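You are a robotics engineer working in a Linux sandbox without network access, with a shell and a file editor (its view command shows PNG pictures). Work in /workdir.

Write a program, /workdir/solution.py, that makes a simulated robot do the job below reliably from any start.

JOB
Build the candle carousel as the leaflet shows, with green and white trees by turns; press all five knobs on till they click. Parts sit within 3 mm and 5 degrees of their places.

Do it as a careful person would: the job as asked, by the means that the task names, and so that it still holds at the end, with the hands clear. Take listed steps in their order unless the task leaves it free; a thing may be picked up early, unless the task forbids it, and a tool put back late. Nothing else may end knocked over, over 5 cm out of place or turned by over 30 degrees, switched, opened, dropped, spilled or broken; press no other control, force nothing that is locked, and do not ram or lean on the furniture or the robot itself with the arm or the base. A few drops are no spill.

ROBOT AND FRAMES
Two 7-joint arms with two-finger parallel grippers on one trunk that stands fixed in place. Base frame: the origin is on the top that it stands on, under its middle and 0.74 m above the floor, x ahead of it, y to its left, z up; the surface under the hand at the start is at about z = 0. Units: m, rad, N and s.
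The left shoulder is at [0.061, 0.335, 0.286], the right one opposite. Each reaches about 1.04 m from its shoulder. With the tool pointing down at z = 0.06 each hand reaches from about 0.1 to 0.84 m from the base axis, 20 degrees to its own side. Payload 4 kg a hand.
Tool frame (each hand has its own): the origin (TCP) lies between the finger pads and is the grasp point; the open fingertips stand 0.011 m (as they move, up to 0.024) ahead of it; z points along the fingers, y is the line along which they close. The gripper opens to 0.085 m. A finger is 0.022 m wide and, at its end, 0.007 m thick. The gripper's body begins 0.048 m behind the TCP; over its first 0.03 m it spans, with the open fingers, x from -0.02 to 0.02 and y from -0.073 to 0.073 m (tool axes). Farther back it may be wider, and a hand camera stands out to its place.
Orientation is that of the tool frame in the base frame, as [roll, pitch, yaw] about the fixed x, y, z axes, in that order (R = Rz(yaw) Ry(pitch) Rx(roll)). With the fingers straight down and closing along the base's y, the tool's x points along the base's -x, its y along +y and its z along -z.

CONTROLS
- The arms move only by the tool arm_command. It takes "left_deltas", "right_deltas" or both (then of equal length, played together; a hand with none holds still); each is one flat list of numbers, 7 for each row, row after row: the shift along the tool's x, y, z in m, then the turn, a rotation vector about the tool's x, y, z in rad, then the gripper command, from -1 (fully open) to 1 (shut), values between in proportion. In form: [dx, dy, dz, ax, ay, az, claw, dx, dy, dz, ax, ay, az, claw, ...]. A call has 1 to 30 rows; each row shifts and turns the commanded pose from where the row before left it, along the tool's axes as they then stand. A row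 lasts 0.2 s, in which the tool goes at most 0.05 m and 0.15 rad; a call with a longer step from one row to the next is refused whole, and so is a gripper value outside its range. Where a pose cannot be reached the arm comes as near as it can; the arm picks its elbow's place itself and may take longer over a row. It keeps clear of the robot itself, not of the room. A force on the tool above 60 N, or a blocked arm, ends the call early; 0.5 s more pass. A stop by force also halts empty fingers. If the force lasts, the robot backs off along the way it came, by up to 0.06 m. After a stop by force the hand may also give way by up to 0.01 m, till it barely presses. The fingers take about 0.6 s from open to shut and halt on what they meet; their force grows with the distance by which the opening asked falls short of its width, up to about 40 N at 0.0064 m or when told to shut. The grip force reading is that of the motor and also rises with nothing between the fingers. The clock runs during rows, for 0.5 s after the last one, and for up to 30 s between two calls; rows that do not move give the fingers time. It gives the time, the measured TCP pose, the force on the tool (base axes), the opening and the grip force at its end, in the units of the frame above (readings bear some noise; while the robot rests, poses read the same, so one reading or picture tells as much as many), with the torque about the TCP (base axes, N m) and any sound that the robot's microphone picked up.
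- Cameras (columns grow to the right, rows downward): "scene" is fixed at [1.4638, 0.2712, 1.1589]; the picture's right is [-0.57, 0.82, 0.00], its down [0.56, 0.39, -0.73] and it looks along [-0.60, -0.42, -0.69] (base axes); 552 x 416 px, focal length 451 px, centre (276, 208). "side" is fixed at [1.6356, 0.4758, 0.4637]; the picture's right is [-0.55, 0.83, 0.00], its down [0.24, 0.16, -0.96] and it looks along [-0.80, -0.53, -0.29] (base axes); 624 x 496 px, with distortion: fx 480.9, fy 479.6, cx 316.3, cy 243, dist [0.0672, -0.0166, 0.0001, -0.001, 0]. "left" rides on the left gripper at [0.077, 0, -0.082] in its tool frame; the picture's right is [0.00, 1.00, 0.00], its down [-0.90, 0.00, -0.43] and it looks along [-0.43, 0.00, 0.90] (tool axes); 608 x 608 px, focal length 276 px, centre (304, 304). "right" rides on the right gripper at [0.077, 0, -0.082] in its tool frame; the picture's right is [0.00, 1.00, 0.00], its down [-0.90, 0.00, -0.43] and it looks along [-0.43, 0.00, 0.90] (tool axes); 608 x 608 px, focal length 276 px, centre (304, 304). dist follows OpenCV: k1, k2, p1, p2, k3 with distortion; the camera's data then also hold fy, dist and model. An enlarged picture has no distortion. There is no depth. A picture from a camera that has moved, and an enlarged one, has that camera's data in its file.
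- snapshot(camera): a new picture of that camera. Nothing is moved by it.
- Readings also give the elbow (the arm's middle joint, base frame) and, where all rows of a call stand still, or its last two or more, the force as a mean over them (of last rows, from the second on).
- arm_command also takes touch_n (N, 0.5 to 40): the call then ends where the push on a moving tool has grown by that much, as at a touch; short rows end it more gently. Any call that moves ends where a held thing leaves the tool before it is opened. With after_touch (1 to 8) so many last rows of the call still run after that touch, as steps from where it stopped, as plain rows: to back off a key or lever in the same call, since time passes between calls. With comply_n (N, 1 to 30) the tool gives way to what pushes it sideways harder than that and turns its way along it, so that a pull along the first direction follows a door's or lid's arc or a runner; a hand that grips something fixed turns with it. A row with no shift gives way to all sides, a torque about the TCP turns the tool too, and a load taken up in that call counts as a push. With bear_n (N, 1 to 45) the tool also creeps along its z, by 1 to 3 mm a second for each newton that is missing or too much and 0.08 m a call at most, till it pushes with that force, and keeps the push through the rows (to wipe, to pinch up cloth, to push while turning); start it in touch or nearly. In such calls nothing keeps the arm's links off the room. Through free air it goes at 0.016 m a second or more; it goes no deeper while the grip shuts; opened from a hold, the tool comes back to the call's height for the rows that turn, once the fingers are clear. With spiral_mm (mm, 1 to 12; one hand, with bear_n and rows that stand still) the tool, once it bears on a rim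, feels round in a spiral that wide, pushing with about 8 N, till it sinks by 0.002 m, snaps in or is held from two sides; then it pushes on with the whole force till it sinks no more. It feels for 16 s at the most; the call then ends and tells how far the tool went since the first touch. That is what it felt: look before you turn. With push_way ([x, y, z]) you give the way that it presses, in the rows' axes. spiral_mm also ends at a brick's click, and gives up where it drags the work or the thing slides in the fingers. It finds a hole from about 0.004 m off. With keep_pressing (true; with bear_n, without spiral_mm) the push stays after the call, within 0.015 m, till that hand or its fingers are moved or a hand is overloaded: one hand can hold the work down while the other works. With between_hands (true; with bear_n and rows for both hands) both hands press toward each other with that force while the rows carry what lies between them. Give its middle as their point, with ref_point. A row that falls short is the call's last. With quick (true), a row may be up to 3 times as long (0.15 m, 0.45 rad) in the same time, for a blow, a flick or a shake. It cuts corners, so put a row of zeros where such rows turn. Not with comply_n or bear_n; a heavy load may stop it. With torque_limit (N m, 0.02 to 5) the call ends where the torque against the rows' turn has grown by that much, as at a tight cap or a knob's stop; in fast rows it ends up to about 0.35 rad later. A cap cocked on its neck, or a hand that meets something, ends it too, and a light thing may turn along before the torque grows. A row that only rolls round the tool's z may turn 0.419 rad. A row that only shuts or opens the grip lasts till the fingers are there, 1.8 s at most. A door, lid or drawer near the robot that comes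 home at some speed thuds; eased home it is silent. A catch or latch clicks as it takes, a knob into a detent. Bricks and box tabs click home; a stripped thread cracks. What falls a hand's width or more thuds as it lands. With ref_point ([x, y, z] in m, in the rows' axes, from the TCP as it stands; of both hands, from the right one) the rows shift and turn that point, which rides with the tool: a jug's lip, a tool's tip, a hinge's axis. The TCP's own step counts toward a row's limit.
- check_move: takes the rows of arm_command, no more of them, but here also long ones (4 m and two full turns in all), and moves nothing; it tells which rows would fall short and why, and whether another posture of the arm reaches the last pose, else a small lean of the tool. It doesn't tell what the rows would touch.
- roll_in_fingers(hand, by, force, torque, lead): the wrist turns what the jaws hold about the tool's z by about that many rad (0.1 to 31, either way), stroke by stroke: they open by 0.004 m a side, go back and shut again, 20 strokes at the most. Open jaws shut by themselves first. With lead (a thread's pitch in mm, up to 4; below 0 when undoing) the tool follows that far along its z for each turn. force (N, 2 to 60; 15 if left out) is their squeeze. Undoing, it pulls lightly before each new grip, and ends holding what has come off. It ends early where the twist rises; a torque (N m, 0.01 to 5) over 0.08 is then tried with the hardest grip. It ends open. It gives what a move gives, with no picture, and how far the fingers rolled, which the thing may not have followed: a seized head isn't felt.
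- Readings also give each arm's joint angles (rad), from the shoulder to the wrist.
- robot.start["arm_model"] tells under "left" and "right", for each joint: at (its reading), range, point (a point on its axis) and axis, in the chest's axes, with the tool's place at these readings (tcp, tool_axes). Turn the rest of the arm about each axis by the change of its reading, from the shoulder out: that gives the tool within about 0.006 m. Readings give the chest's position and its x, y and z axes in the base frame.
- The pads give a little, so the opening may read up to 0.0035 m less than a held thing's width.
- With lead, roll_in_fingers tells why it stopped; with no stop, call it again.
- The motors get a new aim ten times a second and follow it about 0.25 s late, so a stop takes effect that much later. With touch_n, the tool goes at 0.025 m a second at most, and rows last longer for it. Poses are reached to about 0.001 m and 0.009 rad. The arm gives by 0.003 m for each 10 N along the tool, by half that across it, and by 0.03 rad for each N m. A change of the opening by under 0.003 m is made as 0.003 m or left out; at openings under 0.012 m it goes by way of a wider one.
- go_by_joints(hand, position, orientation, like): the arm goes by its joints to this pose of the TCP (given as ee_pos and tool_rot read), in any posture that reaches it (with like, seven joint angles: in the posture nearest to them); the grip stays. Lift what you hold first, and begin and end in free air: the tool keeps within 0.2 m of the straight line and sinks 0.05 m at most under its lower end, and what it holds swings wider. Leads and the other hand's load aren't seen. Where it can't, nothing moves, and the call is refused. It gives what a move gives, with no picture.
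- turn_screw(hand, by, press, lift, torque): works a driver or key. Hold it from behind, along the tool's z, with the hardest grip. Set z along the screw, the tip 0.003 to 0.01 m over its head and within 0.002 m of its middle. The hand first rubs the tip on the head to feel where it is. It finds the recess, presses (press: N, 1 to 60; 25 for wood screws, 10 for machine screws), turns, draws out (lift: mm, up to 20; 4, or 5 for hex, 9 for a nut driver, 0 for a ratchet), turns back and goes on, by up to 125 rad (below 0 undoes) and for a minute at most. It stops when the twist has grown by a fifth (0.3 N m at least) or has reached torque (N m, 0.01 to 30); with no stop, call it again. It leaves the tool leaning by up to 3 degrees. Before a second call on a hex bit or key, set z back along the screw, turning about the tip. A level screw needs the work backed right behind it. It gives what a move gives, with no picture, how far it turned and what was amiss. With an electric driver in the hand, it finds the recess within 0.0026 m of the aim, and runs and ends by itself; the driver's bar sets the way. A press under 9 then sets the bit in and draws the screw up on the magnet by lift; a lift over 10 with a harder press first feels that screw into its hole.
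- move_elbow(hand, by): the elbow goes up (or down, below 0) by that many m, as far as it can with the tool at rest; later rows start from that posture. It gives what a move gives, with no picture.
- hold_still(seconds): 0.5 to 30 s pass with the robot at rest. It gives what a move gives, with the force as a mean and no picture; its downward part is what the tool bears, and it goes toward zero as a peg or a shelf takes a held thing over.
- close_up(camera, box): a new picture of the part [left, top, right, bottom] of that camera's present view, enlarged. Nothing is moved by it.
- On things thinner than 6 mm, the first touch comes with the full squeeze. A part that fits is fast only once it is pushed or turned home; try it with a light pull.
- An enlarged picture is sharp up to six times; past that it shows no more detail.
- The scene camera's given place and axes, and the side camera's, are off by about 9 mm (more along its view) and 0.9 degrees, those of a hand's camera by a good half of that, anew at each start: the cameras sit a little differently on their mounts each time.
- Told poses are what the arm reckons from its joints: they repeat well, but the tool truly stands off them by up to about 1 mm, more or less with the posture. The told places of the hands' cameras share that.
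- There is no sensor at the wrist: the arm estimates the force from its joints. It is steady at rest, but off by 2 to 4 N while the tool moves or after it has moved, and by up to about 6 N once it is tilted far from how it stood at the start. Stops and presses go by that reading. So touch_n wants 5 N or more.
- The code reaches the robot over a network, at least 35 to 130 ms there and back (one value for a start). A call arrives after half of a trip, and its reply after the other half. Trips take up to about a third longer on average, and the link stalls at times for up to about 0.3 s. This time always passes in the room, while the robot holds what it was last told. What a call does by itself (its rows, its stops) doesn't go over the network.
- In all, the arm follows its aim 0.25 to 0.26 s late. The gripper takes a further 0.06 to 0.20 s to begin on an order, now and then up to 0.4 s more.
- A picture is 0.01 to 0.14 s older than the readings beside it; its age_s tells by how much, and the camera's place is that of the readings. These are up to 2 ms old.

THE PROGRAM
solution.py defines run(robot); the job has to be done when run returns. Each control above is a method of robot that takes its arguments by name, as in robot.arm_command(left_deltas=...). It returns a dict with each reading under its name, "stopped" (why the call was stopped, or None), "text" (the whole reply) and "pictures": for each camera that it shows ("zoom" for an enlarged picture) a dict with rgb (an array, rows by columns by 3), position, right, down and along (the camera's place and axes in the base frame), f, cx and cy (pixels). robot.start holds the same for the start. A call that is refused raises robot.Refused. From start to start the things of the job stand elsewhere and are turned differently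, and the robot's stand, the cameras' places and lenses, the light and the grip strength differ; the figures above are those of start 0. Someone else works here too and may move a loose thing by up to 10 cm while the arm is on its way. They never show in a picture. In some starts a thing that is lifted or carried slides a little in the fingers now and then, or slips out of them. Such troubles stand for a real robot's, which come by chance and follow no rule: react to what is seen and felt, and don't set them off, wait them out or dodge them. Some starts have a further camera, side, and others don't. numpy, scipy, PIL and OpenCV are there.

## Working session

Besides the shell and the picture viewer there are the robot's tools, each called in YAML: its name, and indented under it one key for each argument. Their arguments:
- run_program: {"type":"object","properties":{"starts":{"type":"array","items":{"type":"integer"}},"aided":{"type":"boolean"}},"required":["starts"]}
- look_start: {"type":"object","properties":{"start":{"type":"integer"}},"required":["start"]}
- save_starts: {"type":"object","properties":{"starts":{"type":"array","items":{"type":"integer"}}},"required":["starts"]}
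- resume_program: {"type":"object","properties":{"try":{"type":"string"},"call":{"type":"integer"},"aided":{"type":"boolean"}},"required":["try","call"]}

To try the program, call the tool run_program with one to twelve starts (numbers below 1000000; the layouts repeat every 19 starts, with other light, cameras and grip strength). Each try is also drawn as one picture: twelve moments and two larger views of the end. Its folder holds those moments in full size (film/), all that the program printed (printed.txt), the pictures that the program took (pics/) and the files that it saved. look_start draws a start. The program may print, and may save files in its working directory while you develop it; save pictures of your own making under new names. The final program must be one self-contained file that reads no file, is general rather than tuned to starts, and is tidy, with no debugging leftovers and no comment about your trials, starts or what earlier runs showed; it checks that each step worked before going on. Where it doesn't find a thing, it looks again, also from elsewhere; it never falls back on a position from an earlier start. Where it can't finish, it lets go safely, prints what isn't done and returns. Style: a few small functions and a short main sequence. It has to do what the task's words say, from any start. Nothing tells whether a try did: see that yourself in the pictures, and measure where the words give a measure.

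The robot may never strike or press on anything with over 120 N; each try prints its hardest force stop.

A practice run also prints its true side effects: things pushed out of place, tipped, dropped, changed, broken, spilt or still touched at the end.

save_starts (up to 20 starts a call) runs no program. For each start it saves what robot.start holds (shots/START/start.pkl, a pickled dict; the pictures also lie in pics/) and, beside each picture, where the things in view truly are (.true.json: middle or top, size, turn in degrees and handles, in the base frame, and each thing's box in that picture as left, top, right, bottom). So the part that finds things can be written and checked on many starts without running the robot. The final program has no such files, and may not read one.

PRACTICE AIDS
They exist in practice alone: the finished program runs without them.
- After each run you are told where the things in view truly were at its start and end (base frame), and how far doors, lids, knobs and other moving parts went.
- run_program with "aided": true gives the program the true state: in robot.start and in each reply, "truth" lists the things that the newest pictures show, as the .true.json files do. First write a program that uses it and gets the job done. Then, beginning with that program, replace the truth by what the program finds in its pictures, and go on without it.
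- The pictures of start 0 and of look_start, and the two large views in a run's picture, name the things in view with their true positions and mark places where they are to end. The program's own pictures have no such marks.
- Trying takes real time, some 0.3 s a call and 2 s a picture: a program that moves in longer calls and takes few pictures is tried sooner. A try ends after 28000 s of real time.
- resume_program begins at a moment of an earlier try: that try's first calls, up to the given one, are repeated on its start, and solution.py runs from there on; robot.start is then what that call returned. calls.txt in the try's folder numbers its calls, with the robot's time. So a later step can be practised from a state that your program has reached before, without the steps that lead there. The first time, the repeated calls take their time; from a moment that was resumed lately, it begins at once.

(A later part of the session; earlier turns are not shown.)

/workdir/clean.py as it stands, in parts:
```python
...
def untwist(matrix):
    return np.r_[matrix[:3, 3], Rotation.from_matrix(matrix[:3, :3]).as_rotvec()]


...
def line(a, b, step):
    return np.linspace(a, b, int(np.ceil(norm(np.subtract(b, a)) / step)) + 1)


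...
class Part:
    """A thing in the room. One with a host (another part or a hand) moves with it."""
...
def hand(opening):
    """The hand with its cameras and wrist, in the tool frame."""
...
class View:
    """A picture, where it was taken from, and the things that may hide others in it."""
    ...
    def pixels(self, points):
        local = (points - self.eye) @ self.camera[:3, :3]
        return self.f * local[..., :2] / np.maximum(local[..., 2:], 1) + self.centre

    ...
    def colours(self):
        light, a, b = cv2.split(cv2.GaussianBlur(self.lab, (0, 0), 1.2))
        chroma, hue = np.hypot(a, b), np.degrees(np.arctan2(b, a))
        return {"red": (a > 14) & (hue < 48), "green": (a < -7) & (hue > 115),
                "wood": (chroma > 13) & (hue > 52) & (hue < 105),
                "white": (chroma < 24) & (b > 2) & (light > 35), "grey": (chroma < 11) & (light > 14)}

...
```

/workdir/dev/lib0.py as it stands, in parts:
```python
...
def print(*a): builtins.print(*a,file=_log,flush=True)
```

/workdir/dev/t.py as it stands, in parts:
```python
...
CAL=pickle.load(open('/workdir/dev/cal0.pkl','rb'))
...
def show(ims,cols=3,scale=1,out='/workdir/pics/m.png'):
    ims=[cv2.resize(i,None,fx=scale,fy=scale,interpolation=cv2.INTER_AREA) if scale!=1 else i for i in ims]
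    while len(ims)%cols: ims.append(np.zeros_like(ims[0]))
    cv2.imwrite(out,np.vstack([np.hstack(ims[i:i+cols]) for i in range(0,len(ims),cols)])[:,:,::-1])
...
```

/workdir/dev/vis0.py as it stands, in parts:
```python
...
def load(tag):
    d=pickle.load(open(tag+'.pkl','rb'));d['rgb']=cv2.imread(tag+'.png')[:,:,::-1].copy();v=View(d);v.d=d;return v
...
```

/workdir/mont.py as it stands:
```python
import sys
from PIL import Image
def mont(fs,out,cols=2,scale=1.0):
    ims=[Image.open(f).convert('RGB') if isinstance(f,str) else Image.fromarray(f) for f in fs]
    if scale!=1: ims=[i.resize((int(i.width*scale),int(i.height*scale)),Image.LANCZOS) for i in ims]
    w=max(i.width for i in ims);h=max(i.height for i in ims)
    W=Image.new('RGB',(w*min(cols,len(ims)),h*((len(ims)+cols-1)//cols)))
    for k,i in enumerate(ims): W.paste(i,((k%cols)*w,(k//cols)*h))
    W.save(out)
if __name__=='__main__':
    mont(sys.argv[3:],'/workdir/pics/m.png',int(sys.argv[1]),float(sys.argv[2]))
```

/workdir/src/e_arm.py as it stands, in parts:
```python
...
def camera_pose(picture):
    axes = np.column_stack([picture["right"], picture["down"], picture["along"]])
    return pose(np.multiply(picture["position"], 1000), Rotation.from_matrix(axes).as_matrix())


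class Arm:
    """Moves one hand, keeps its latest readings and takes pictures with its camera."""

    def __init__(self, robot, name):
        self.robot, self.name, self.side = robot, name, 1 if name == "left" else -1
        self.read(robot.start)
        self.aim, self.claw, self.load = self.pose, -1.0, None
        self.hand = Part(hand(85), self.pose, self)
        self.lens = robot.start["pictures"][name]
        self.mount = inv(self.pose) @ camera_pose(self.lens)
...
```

```bash
cd /workdir && ls runs/011_start9 && cat runs/011_start9/log.txt | cut -c1-250 && python3 mont.py 3 0.8 runs/011_start9/v001.jpg runs/011_start9/v002.jpg runs/011_start9/v003.jpg
```

```text
calls.txt
film
film.png
log.txt
pics
printed.txt
solution.py
v001.jpg
v001.pkl
v002.jpg
v002.pkl
v003.jpg
v003.pkl
  l t2 9  [454.1, 72.2, 369.7] [180.0, 0.0, -0.0] err [-0.3, 0.1, -0.3] F [1.1, 1.2, -0.7] w 85.1 q [0.3, 0.4, -0.4, 1.2, 0.2, 1.6, 2.4]  {"left joints allow a turn about the tool's z of": [0.698, -6.283]}  by run
  r t4 5  [366.7, -278.7, 369.7] [179.9, -0.0, -0.1] err [0.0, -0.3, -0.3] F [1.1, -1.6, 0.2] w 85.1 q [2.0, -0.5, 1.2, 1.7, 0.5, 1.6, 2.3]  {"right joints allow a turn about the tool's z of": [5.934, -1.222]}  by run
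  r t23 14  [552.5, -262.7, 346.3] [80.9, -0.1, 20.2] err [-0.4, 0.2, 0.3] F [0.0, 0.2, 1.6] w 85.1 q [-0.2, 0.4, -0.2, 1.3, -0.3, 1.4, 1.5]  {"right joints allow a turn about the tool's z of": [4.887, -2.618]}  by find_furniture
v001 right by find_furniture zoom 1.0 real 17
    search 0.9s v001 small tray m 0.06 tint 0.75 [354.9, -545.1, -6.0] tilt 0.0 dir 28 yaw 9.8 moved [0.0, 0.0, 0.0] 
    search 0.8s v001 large tray m 0.05 tint 0.81 [599.2, -465.3, -6.0] tilt 0.0 dir 103 yaw 28.3 moved [0.0, 0.0, 0.0] 
    search 2.4s v001 base m 0.25 tint 1.00 [593.6, 1.8, -0.0] tilt 0.0 dir 97 yaw 6.2 moved [0.0, 0.0, 0.0] TRUE err [3.6, -11.2, -0.0] tilt 0 yaw 96.0
    search 2.7s v001 leaflet m 0.34 tint 0.93 [424.7, -24.6, -0.0] tilt 0.0 dir -155 yaw -3.1 moved [0.0, 0.0, 0.0] 
  l t33 14  [551.2, 302.7, 337.1] [-77.3, -0.0, 20.3] err [0.5, -0.2, -0.4] F [-1.1, 0.1, 0.9] w 85.1 q [-0.3, 0.4, -0.1, 1.3, -0.3, 1.4, 1.5]  {"left joints allow a turn about the tool's z of": [2.618, -4.887]}  by find_furniture
v002 left by find_furniture zoom 1.0 real 32
    search 0.8s v002 small tray m 0.17 tint 0.69 [627.8, 299.6, -6.0] tilt 0.0 dir 13 yaw -0.5 moved [0.0, 0.0, 0.0] 
    search 0.5s v002 large tray m 0.26 tint 0.81 [640.0, 307.9, -5.8] tilt 0.0 dir -161 yaw -0.2 moved [0.0, 0.0, 0.0] 
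  r t37 10  [622.5, -103.0, 346.1] [94.3, -0.1, 20.2] err [-0.6, 0.3, 0.1] F [1.2, -1.2, 0.6] w 85.1 q [0.1, 0.7, -0.3, 0.8, -0.2, 1.6, 1.3]  {"right joints allow a turn about the tool's z of": [4.712, -1.92]}  by find_furniture
v003 right by find_furniture zoom 1.0 real 36
    search 0.7s v003 small tray m 0.04 tint 0.66 [549.2, -315.1, -6.0] tilt 0.0 dir -27 yaw 44.7 moved [0.0, 0.0, 0.0] 
Traceback (most recent call last):
  File "solution.py", line 858, in run
    try: _run(robot)
         ~~~~^^^^^^^
  File "solution.py", line 781, in run
    bench.survey(arm, bench.all(tray)[0])
                      ~~~~~~~~~~~~~~~^^^
IndexError: list index out of range

real 37.159478187561035
```

View /workdir/pics/m.png

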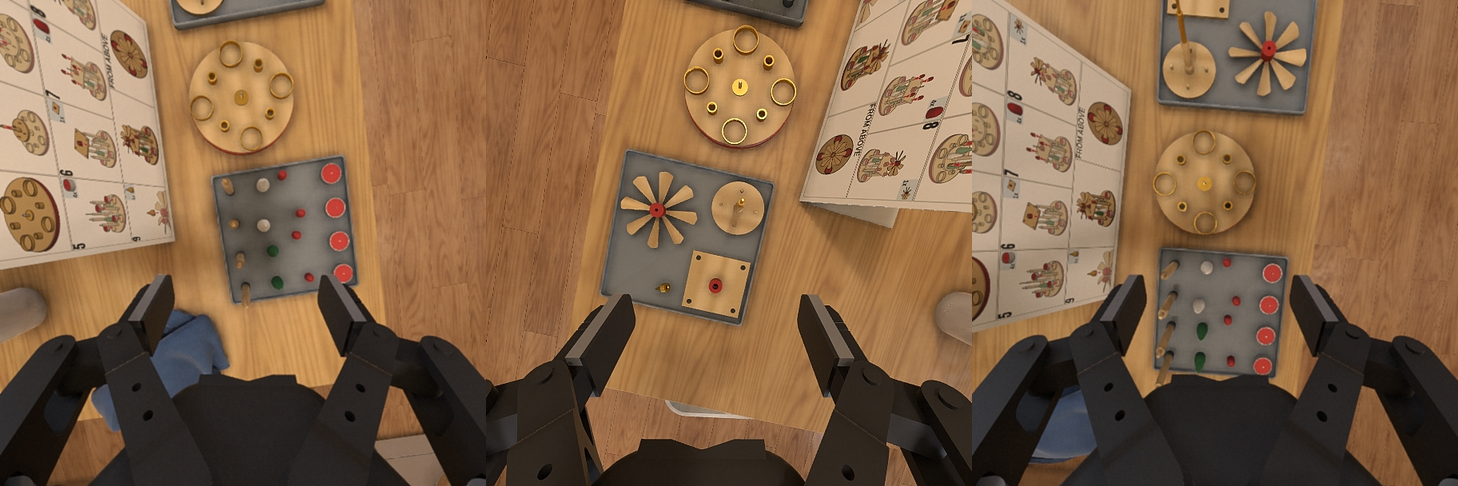

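```bash
cd /workdir && ls shots | head -30; python3 - <<'E'
import json,glob
for n in range(19):
    fs=glob.glob(f'shots/{n}/**/*.true.json',recursive=True)
    seen={}
    for f in fs:
        d=json.load(open(f))
        if n==0 and not seen: print(json.dumps(d)[:1500])
        for t in (d if isinstance(d,list) else d.get('things',[])):
            seen[t['name']]=t
    print(n,[(k,v.get('size'),v.get('centre'),v.get('yaw')) for k,v in seen.items() if 'tray' in k or 'leaf' in k], [k for k in seen if not any(w in k for w in ('tree','pillar','candle','roof','fan','turntable','base','tray'))])
E
```

```text
0
1
10
11
12
13
14
15
16
17
18
2
3
4
5
6
7
8
9
{"time_s": 0.0, "things": [{"name": "carousel base", "centre": [0.624, -0.03, 0.017], "size": [0.204, 0.204, 0.034], "yaw": 93.0, "tilt": 0, "foot_top_z": [0.0, 0.034], "box": [332, 268, 414, 305]}, {"name": "carousel turntable", "centre": [0.545, 0.173, 0.084], "size": [0.1, 0.098, 0.156], "yaw": 0.0, "tilt": 0, "foot_top_z": [0.006, 0.162], "box": [442, 232, 485, 303]}, {"name": "wooden tree", "centre": [0.607, -0.405, 0.033], "size": [0.024, 0.024, 0.053], "yaw": 0.0, "tilt": 0, "foot_top_z": [0.006, 0.059], "box": [258, 241, 266, 259]}, {"name": "carousel pillar", "centre": [0.54, -0.405, 0.063], "size": [0.015, 0.015, 0.111], "yaw": 0.0, "tilt": 0, "foot_top_z": [0.007, 0.118], "box": [273, 217, 278, 249]}, {"name": "carousel candle", "centre": [0.74, -0.405, 0.015], "size": [0.038, 0.038, 0.017], "yaw": 0.0, "tilt": 0, "foot_top_z": [0.006, 0.023], "box": [223, 263, 238, 274]}, {"name": "wooden tree", "centre": [0.577, -0.275, 0.033], "size": [0.024, 0.024, 0.053], "yaw": -51.0, "tilt": 0, "foot_top_z": [0.006, 0.059], "box": [301, 245, 308, 265]}, {"name": "carousel pillar", "centre": [0.54, -0.338, 0.063], "size":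 [0.015, 0.015, 0.111], "yaw": 0.0, "tilt": 0, "foot_top_z": [0.007, 0.118], "box": [291, 220, 296, 253]}, {"name": "carousel candle", "centre": [0.74, -0.338, 0.015], "size": [0.038, 0.038, 0.017], "yaw": 0.0, "tilt": 0, "foot_top_z": [0.006, 0.023], "box": [242, 267, 257, 278]}, {"name": "wooden tree", "centre": [0.595, -0.341, 0.033], "size": [0.024, 0.024
0 [] []
1 [] []
2 [] []
3 [] []
4 [] []
5 [] []
6 [] []
7 [] []
8 [] []
9 [] []
10 [] []
11 [] []
12 [] []
13 [] []
14 [] []
15 [] []
16 [] []
17 [] []
18 [] []
```

```bash
cd /workdir && cat >> dev/t.py <<'E'

SH={s.name:s for s in globals().values() if isinstance(s,Shape)}
def runview(tag,screens=True,cam=None):
    tag=glob.glob('/workdir/runs/'+tag.replace('/','_*/',1)+'.pkl')[0][:-4]
    d=pickle.load(open(tag+'.pkl','rb'));p=dict(d['pic']);p['rgb']=cv2.imread(tag+'.jpg')[:,:,::-1].copy()
    parts=[Part(SH[n],T) for n,T,h in d['parts']]
    v=View(p,d['camera'] if cam is None else cam,(parts if screens else [])+[Part(hand(round(d['opening'])),d['tool'])]);v.rgb=p['rgb'];v.d=d;v.parts=parts;return v
def rectify(v,x0,x1,y0,y1,z,k=1):
    X,Y=np.meshgrid(np.arange(x1,x0,-1/k),np.arange(y1,y0,-1/k),indexing='ij')
    u=v.pixels(np.stack([X,Y,0*X+z],-1)).astype(np.float32)
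    return cv2.remap(v.rgb,u,None,cv2.INTER_LINEAR)
E
cat > dev/t5.py <<'E'
from t import *
ims=[]
for n in range(19):
    s=pickle.load(open(f'/workdir/shots/{n}/start.pkl','rb'))
    p=s['pictures']['scene'];v=View(p,camera_pose(p));v.rgb=np.array(p['rgb'])
    im=rectify(v,300,850,-480,560,10,0.45)
    for x in range(300,850,100): cv2.line(im,(0,int((850-x)*.45)),(8,int((850-x)*.45)),(255,255,255))
    cv2.putText(im,str(n),(10,20),0,.6,(255,255,0),2);ims.append(im)
show(ims,4)
E
cd dev && python3 t5.py
```

```text
(no output)
```

View /workdir/pics/m.png

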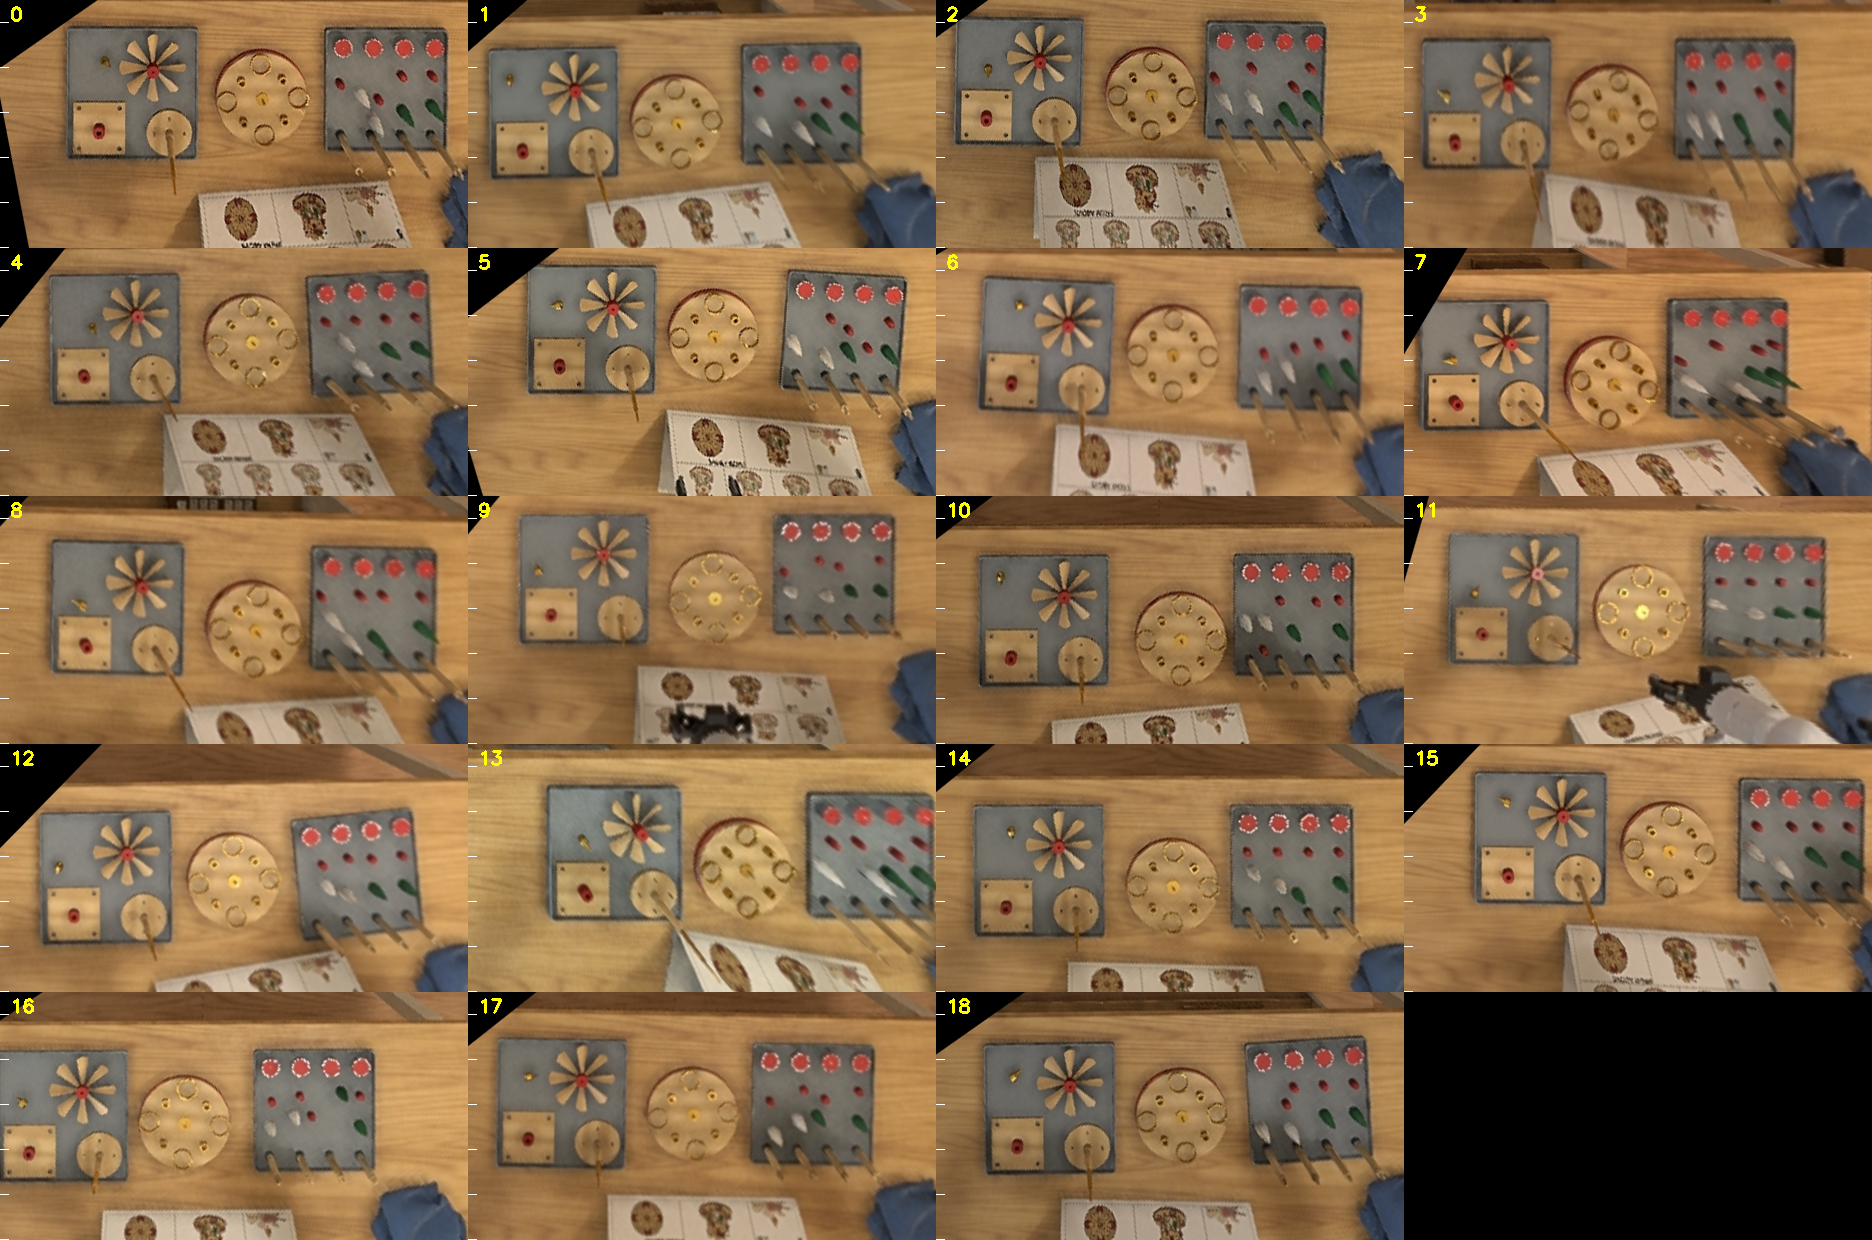

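```bash
cd /workdir/dev && cat > t6.py <<'E'
from t import *
ims=[]
col={'red':(255,0,0),'green':(0,255,0),'wood':(200,150,50),'white':(255,255,255),'grey':(80,80,255)}
for t in sys.argv[1:]:
    v=runview(t)
    im=np.zeros_like(v.rgb)
    for k in ('white','wood','grey','red','green'): im[v.colours[k]]=col[k]
    ims.append(im)
show(ims,3,0.7)
E
python3 t6.py 011/v001 011/v002 011/v003; python3 - <<'E'
import sys; sys.path.insert(0,'/workdir/dev')
from t import *
v=runview('011/v001')
for n,(x,y) in dict(tray1=(300,290),tray2=(380,260),tray3=(340,350),table=(430,120),leaf=(100,100),floor=(550,100),cloth=(240,420),white=(328,231),green=(340,313),knob=(375,266),candle=(415,217),base=(280,120)).items(): print(n,v.lab[y,x],v.rgb[y,x])
E
```

```text
tray1 [33.03  1.04  6.97] [84 77 67]
tray2 [46.01  5.52  6.99] [121 108 100]
tray3 [19.11 -5.21  7.34] [36 42 30]
table [61.44 14.3  38.42] [192 137  80]
leaf [65.83  6.91 28.54] [188 154 109]
floor [50.71 15.11 29.8 ] [160 111  71]
cloth [ 33.08   0.87 -12.91] [67 78 98]
white [55.49  4.16 19.88] [152 129  98]
green [ 22.23 -15.42  13.36] [36 60 34]
knob [36.71 41.92 26.25] [151  52  47]
candle [52.58 44.66 29.87] [208  98  85]
base [65.1  11.55 37.73] [198 149  91]
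```

View /workdir/pics/m.png

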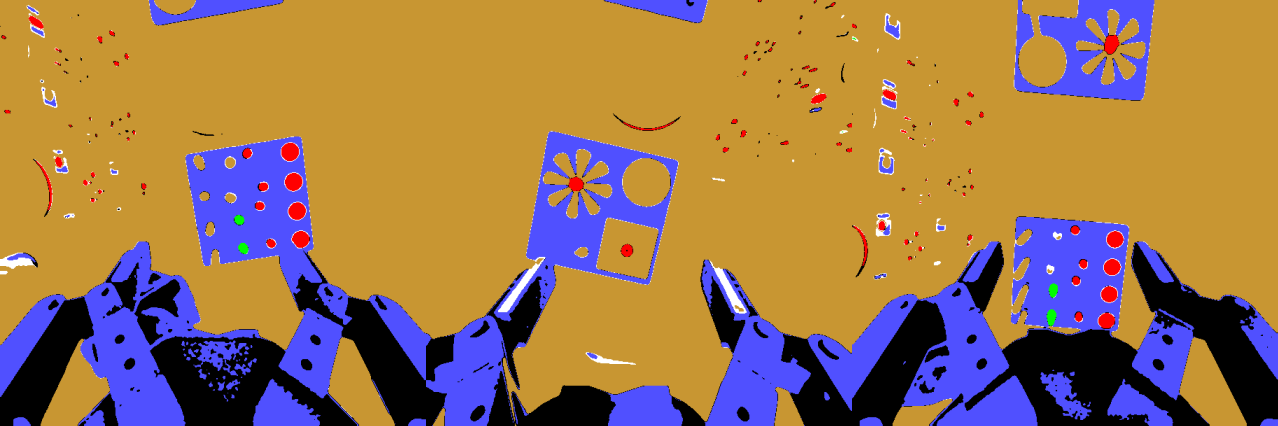

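```bash
cd /workdir/dev && cat > t7.py <<'E'
from t import *
ims=[]
for t in ('011/v001','011/v003'):
    v=runview(t)
    ims.append(rectify(v,450,850,-480,-80,12,1.5))
    print(v.eye)
v=runview('011/v002');ims.append(rectify(v,450,850,100,500,12,1.5))
show(ims,3)
E
python3 t7.py
```

```text
[ 559.53 -220.12  440.47]
[619.42 -59.95 440.27]
```

View /workdir/pics/m.png

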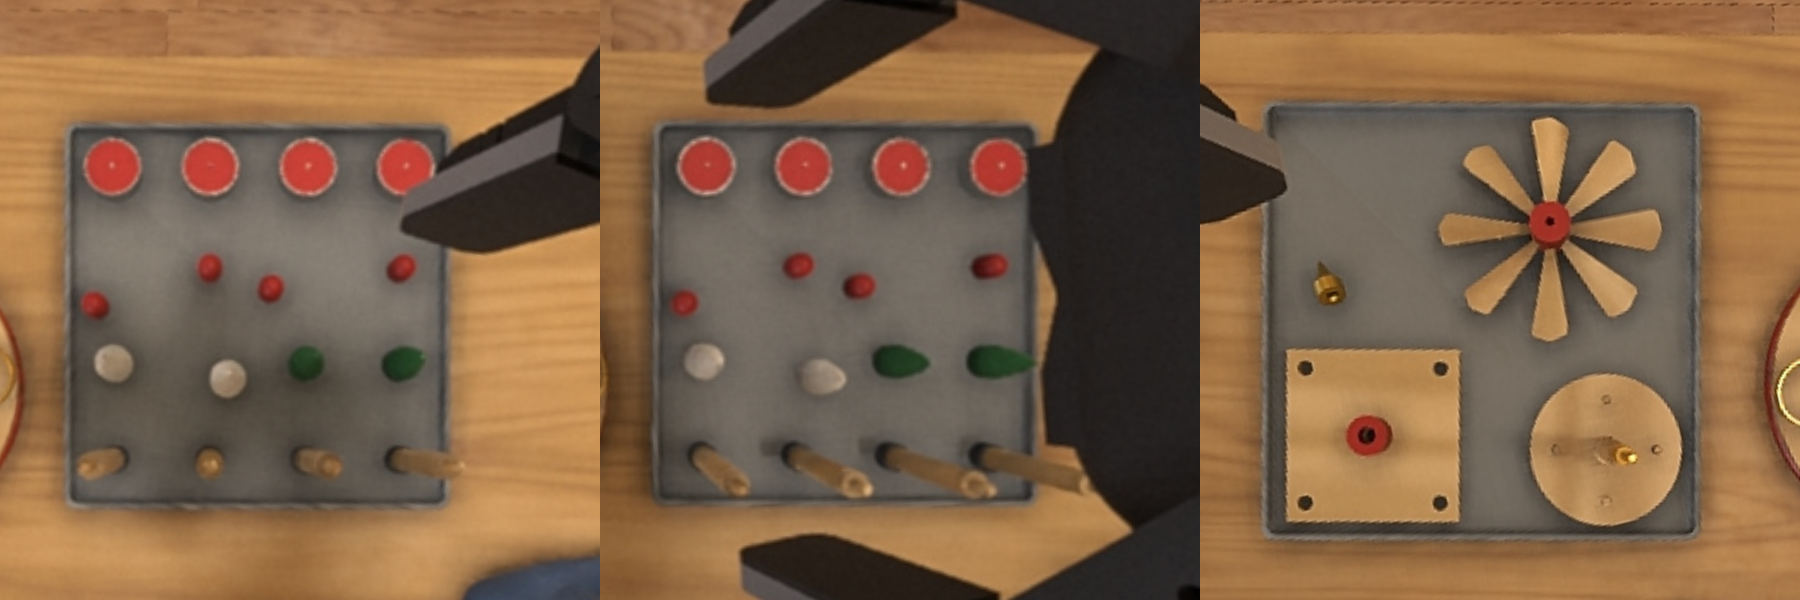

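```bash
cd /workdir && python3 - <<'E'
import json,glob,numpy as np
for n in range(19):
    best=[]
    for f in glob.glob(f'shots/{n}/**/*.true.json',recursive=True):
        d=json.load(open(f))['things']
        if len(d)>len(best): best=d
    g=lambda w:np.array(sorted([t['centre'] for t in best if w in t['name']],key=lambda c:c[1]))*1e3
    c,p=g('candle'),g('pillar');sz=lambda w:[t['size'] for t in best if w in t['name']][0]
    print(n,len(best),np.linalg.norm(c[0]-c[-1]).round(),np.linalg.norm(c[0]-p[0]).round(),np.linalg.norm(g('roof')[0,:2]-g('turnt')[0,:2]).round(),np.linalg.norm(g('roof')[0,:2]-g('fan')[0,:2]).round(),sz('pillar'),sz('turnt'),sz('roof'),sz('fan'),sz('tree'))
E
```

```text
0 16 200.0 206.0 154.0 179.0 [0.015, 0.015, 0.111] [0.1, 0.098, 0.156] [0.114, 0.114, 0.02] [0.147, 0.147, 0.024] [0.024, 0.024, 0.053]
1 16 200.0 206.0 154.0 179.0 [0.015, 0.015, 0.111] [0.1, 0.098, 0.156] [0.114, 0.114, 0.02] [0.147, 0.147, 0.024] [0.024, 0.024, 0.053]
2 16 200.0 206.0 154.0 179.0 [0.015, 0.015, 0.111] [0.1, 0.098, 0.156] [0.114, 0.114, 0.02] [0.147, 0.147, 0.024] [0.024, 0.024, 0.053]
3 16 200.0 206.0 154.0 179.0 [0.015, 0.015, 0.111] [0.1, 0.098, 0.156] [0.114, 0.114, 0.02] [0.147, 0.147, 0.024] [0.024, 0.024, 0.053]
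4 16 199.0 206.0 154.0 179.0 [0.015, 0.015, 0.111] [0.1, 0.098, 0.156] [0.114, 0.114, 0.02] [0.147, 0.147, 0.024] [0.024, 0.024, 0.053]
5 16 200.0 206.0 154.0 179.0 [0.015, 0.015, 0.111] [0.1, 0.098, 0.156] [0.114, 0.114, 0.02] [0.147, 0.147, 0.024] [0.024, 0.024, 0.053]
6 16 200.0 206.0 155.0 180.0 [0.015, 0.015, 0.111] [0.1, 0.098, 0.156] [0.114, 0.114, 0.02] [0.147, 0.147, 0.024] [0.024, 0.024, 0.053]
7 16 200.0 206.0 154.0 179.0 [0.015, 0.015, 0.111] [0.1, 0.098, 0.156] [0.114, 0.114, 0.02] [0.147, 0.147, 0.024] [0.024, 0.024, 0.053]
8 16 200.0 206.0 154.0 179.0 [0.015, 0.015, 0.111] [0.1, 0.098, 0.156] [0.114, 0.114, 0.02] [0.147, 0.147, 0.024] [0.024, 0.024, 0.053]
9 16 200.0 206.0 154.0 179.0 [0.015, 0.015, 0.111] [0.1, 0.098, 0.156] [0.114, 0.114, 0.02] [0.147, 0.147, 0.024] [0.024, 0.024, 0.053]
10 16 200.0 206.0 154.0 179.0 [0.015, 0.015, 0.111] [0.1, 0.098, 0.156] [0.114, 0.114, 0.02] [0.147, 0.147, 0.024] [0.024, 0.024, 0.053]
11 16 200.0 206.0 154.0 179.0 [0.015, 0.015, 0.111] [0.1, 0.098, 0.156] [0.114, 0.114, 0.02] [0.147, 0.147, 0.024] [0.024, 0.024, 0.053]
12 16 200.0 205.0 154.0 179.0 [0.015, 0.015, 0.111] [0.1, 0.098, 0.156] [0.114, 0.114, 0.02] [0.147, 0.147, 0.024] [0.024, 0.024, 0.053]
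13 16 200.0 206.0 154.0 179.0 [0.015, 0.015, 0.111] [0.1, 0.098, 0.156] [0.114, 0.114, 0.02] [0.147, 0.147, 0.024] [0.024, 0.024, 0.053]
14 16 200.0 206.0 154.0 179.0 [0.015, 0.015, 0.111] [0.1, 0.098, 0.156] [0.114, 0.114, 0.02] [0.147, 0.147, 0.024] [0.024, 0.024, 0.053]
15 16 200.0 207.0 154.0 179.0 [0.015, 0.015, 0.111] [0.1, 0.098, 0.156] [0.114, 0.114, 0.02] [0.147, 0.147, 0.024] [0.024, 0.024, 0.053]
16 16 200.0 206.0 154.0 179.0 [0.015, 0.015, 0.111] [0.1, 0.098, 0.156] [0.114, 0.114, 0.02] [0.147, 0.147, 0.024] [0.024, 0.024, 0.053]
17 16 200.0 206.0 154.0 179.0 [0.015, 0.015, 0.111] [0.1, 0.098, 0.156] [0.114, 0.114, 0.02] [0.147, 0.147, 0.024] [0.024, 0.024, 0.053]
18 16 200.0 206.0 154.0 179.0 [0.015, 0.015, 0.111] [0.1, 0.098, 0.156] [0.114, 0.114, 0.02] [0.147, 0.147, 0.024] [0.024, 0.024, 0.053]
```

```bash
cd /workdir && python3 - <<'E'
import pickle
for t in ('v001','v002'): print(pickle.load(open(f'runs/011_start9/{t}.pkl','rb'))['pic'])
for n in range(19):
    s=pickle.load(open(f'shots/{n}/start.pkl','rb'))
    print(n,[(k,p['rgb'].shape[:2],round(p['f']),p['cx'],p['cy'],p.get('dist'),p.get('model')) for k,p in s['pictures'].items() if k in('left','right')])
E
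```

```text
{'position': array([ 0.5593, -0.2195,  0.4403]), 'right': array([ 0.987 , -0.1605,  0.0014]), 'down': array([-0.1599, -0.9826,  0.0946]), 'along': array([-0.0139, -0.0937, -0.9955]), 'f': 275.8, 'cx': 304.0, 'cy': 304.0, 'age_s': 0.019}
{'position': array([0.5613, 0.2602, 0.4401]), 'right': array([-9.760e-01, -2.181e-01, -2.000e-04]), 'down': array([-0.2172,  0.9721,  0.0885]), 'along': array([-0.0191,  0.0865, -0.9961]), 'f': 275.8, 'cx': 304.0, 'cy': 304.0, 'age_s': 0.028}
0 [('right', (608, 608), 276, 304.0, 304.0, None, None), ('left', (608, 608), 276, 304.0, 304.0, None, None)]
1 [('right', (608, 608), 276, 304.0, 304.0, None, None), ('left', (608, 608), 276, 304.0, 304.0, None, None)]
2 [('right', (608, 608), 276, 304.0, 304.0, None, None), ('left', (608, 608), 276, 304.0, 304.0, None, None)]
3 [('right', (608, 608), 276, 304.0, 304.0, None, None), ('left', (608, 608), 276, 304.0, 304.0, None, None)]
4 [('right', (608, 608), 276, 304.0, 304.0, None, None), ('left', (608, 608), 276, 304.0, 304.0, None, None)]
5 [('right', (608, 608), 276, 304.0, 304.0, None, None), ('left', (608, 608), 276, 304.0, 304.0, None, None)]
6 [('right', (608, 608), 276, 304.0, 304.0, None, None), ('left', (608, 608), 276, 304.0, 304.0, None, None)]
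7 [('right', (608, 608), 276, 304.0, 304.0, None, None), ('left', (608, 608), 276, 304.0, 304.0, None, None)]
8 [('right', (608, 608), 276, 304.0, 304.0, None, None), ('left', (608, 608), 276, 304.0, 304.0, None, None)]
9 [('right', (608, 608), 276, 304.0, 304.0, None, None), ('left', (608, 608), 276, 304.0, 304.0, None, None)]
10 [('right', (608, 608), 276, 304.0, 304.0, None, None), ('left', (608, 608), 276, 304.0, 304.0, None, None)]
11 [('right', (608, 608), 276, 304.0, 304.0, None, None), ('left', (608, 608), 276, 304.0, 304.0, None, None)]
12 [('right', (608, 608), 276, 304.0, 304.0, None, None), ('left', (608, 608), 276, 304.0, 304.0, None, None)]
13 [('right', (608, 608), 276, 304.0, 304.0, None, None), ('left', (608, 608), 276, 304.0, 304.0, None, None)]
14 [('right', (608, 608), 276, 304.0, 304.0, None, None), ('left', (608, 608), 276, 304.0, 304.0, None, None)]
15 [('right', (608, 608), 276, 304.0, 304.0, None, None), ('left', (608, 608), 276, 304.0, 304.0, None, None)]
16 [('right', (608, 608), 276, 304.0, 304.0, None, None), ('left', (608, 608), 276, 304.0, 304.0, None, None)]
17 [('right', (608, 608), 276, 304.0, 304.0, None, None), ('left', (608, 608), 276, 304.0, 304.0, None, None)]
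18 [('right', (608, 608), 276, 304.0, 304.0, None, None), ('left', (608, 608), 276, 304.0, 304.0, None, None)]
```

```bash
cd /workdir/dev && cat > t7.py <<'E'
from t import *
for t in ('011/v001','011/v003','011/v002'):
    v=runview(t)
    for th in v.d['truth']:
        b=th['box'];u=v.pixels(np.array(th['centre'])*1e3)
        if any(w in th['name'] for w in('candle','fan','base','roof')): print(t,th['name'],th['centre'],u.round(1),[(b[0]+b[2])/2,(b[1]+b[3])/2] if not isinstance(b,dict) else b)
    n,l,st,c=cv2.connectedComponentsWithStats(v.colours['red'].astype(np.uint8))
    print([ (c[i].round(1).tolist(),st[i,4]) for i in range(1,n) if st[i,4]>150])
E
python3 t7.py
```

```text
Traceback (most recent call last):
  File "/workdir/dev/t7.py", line 5, in <module>
    b=th['box'];u=v.pixels(np.array(th['centre'])*1e3)
      ~~^^^^^^^
KeyError: 'box'
```

```bash
cd /workdir/dev && cat > t7.py <<'E'
from t import *
for t in ('011/v001','011/v003','011/v002'):
    v=runview(t)
    for th in v.d['truth']:
        c=np.array(th['centre'])*1e3;c[2]=th['foot_top_z'][1]*1e3;u=v.pixels(c)
        if any(w in th['name'] for w in('candle','fan','base','roof')): print(t,th['name'],c,u.round(1))
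    n,l,st,c=cv2.connectedComponentsWithStats(v.colours['red'].astype(np.uint8))
    print([ (c[i].round(1).tolist(),int(st[i,4])) for i in range(1,n) if st[i,4]>150])
E
python3 t7.py
```

```text
011/v001 carousel base [590.  13.  34.] [298.8 108.5]
011/v001 carousel candle [ 740. -355.   23.] [433.4 346.3]
011/v001 carousel candle [ 740. -288.   23.] [428.2 303.6]
011/v001 carousel candle [ 740. -222.   23.] [423.  260.2]
011/v001 carousel candle [ 740. -155.   23.] [417.5 215. ]
011/v001 carousel roof [554. 377.  26.] [ 226.6 -175.4]
011/v001 carousel fan [690. 260.  30.] [343.5 -98.5]
[([51.1, 31.5], 207), ([414.0, 216.5], 524), ([67.4, 264.1], 242), ([419.0, 259.4], 500), ([424.1, 301.2], 481), ([429.4, 341.4], 451)]
011/v003 carousel base [590.  13.  34.] [287.3 226.1]
011/v003 carousel candle [ 740. -355.   23.] [364.9 467.9]
011/v003 carousel candle [ 740. -288.   23.] [369.  428.2]
011/v003 carousel candle [ 740. -222.   23.] [373.  387.9]
011/v003 carousel candle [ 740. -155.   23.] [377.3 346. ]
011/v003 carousel roof [554. 377.  26.] [279.8 -49.3]
011/v003 carousel fan [690. 260.  30.] [372.3  49.5]
[([370.1, 62.7], 424), ([53.2, 135.1], 189), ([15.7, 347.9], 212), ([375.3, 341.5], 436), ([371.2, 381.2], 429), ([367.2, 420.0], 417), ([363.3, 457.7], 408)]
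011/v002 carousel base [590.  13.  34.] [322.5  98.5]
011/v002 carousel candle [ 740. -355.   23.] [ 273.2 -218.2]
011/v002 carousel candle [ 740. -288.   23.] [ 262.5 -160.1]
011/v002 carousel candle [ 740. -222.   23.] [ 252.4 -104.7]
011/v002 carousel candle [ 740. -155.   23.] [242.3 -50.3]
011/v002 carousel roof [554. 377.  26.] [291.4 353.9]
011/v002 carousel fan [690. 260.  30.] [218.2 258.7]
[([560.5, 140.5], 210), ([317.2, 181.2], 166), ([213.8, 262.7], 327), ([286.7, 357.4], 225)]
```

```bash
cd /workdir/dev && cat > t7.py <<'E'
from t import *
ims=[]
for n in range(19):
    s=pickle.load(open(f'/workdir/shots/{n}/start.pkl','rb'))
    class R: start=s
    out=[]
    for a in ('left','right'):
        arm=Arm(R,a);x=untwist(arm.mount)
        out.append((x*[1,1,1,57.3,57.3,57.3]).round(1))
        if n==0: print('true0',(untwist(arm.mount@CAL[a])*[1,1,1,57.3,57.3,57.3]).round(1))
        im=np.array(s['pictures'][a]['rgb'])[300:,100:508].copy();cv2.putText(im,f'{n}{a[0]}',(10,30),0,1,(255,255,0),2);ims.append(im)
    print(n,*out)
show(ims,8,0.5)
E
python3 t7.py
```

```text
true0 [ 70.2   3.5 -79.6 -19.3 -20.5  88.8]
true0 [ 74.4  -1.3 -84.9 -19.6 -20.4  88.5]
0 [ 77.2   0.3 -81.2 -20.  -20.   88.4] [ 77.3  -0.  -82.  -20.1 -20.1  88.5]
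1 [ 76.4   0.1 -81.1 -20.1 -19.9  88.4] [ 76.9   0.7 -81.8 -20.  -20.   88.4]
2 [ 76.3   0.5 -81.1 -20.  -19.9  88.3] [ 76.9   0.2 -81.6 -20.  -20.   88.3]
3 [ 77.2   0.5 -81.4 -20.  -20.1  88.4] [ 77.    0.  -81.8 -20.  -20.   88.3]
4 [ 77.8  -0.1 -81.1 -20.1 -20.1  88.4] [ 76.9  -0.4 -81.9 -20.  -20.   88.5]
5 [ 76.4  -0.4 -81.1 -20.  -20.   88.3] [ 76.4   0.4 -82.  -19.9 -20.   88.4]
6 [ 76.6  -0.5 -81.3 -19.9 -19.9  88.5] [ 76.4  -0.  -81.6 -19.9 -19.9  88.5]
7 [ 76.7  -0.4 -81.2 -20.1 -20.   88.4] [ 76.3  -0.3 -81.6 -20.1 -19.9  88.3]
8 [ 76.9   0.8 -81.3 -20.2 -20.   88.4] [ 77.3   0.  -81.9 -20.1 -20.   88.3]
9 [ 76.4   0.3 -81.2 -19.9 -20.1  88.4] [ 73.1   0.3 -73.4 -19.8 -20.1  88.5]
10 [ 77.4  -0.4 -80.8 -20.  -20.   88.4] [ 76.8  -0.2 -81.6 -19.9 -19.9  88.5]
11 [ 77.5   0.  -81.2 -20.  -20.   88.5] [ 77.   -0.2 -81.8 -20.  -20.1  88.5]
12 [ 76.8   0.6 -81.  -20.  -20.   88.4] [ 77.3   0.1 -82.  -19.9 -20.   88.5]
13 [ 77.6   0.2 -81.1 -20.  -20.   88.4] [ 77.3  -0.3 -82.  -20.  -19.8  88.5]
14 [ 76.4  -0.4 -81.2 -20.  -20.1  88.3] [ 76.9  -0.1 -81.9 -20.  -20.   88.3]
15 [ 77.    0.5 -80.6 -20.1 -19.9  88.4] [ 77.2   0.2 -81.8 -20.  -19.9  88.4]
16 [ 77.   -0.8 -81.1 -20.  -20.   88.4] [ 76.   -0.1 -79.7 -20.  -20.1  88.3]
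17 [ 77.2   0.8 -81.1 -20.  -20.   88.2] [ 77.5   0.1 -81.7 -20.1 -20.   88.4]
18 [ 76.7   0.6 -81.3 -20.  -19.9  88.4] [ 77.    0.3 -81.6 -19.9 -20.   88.4]
```

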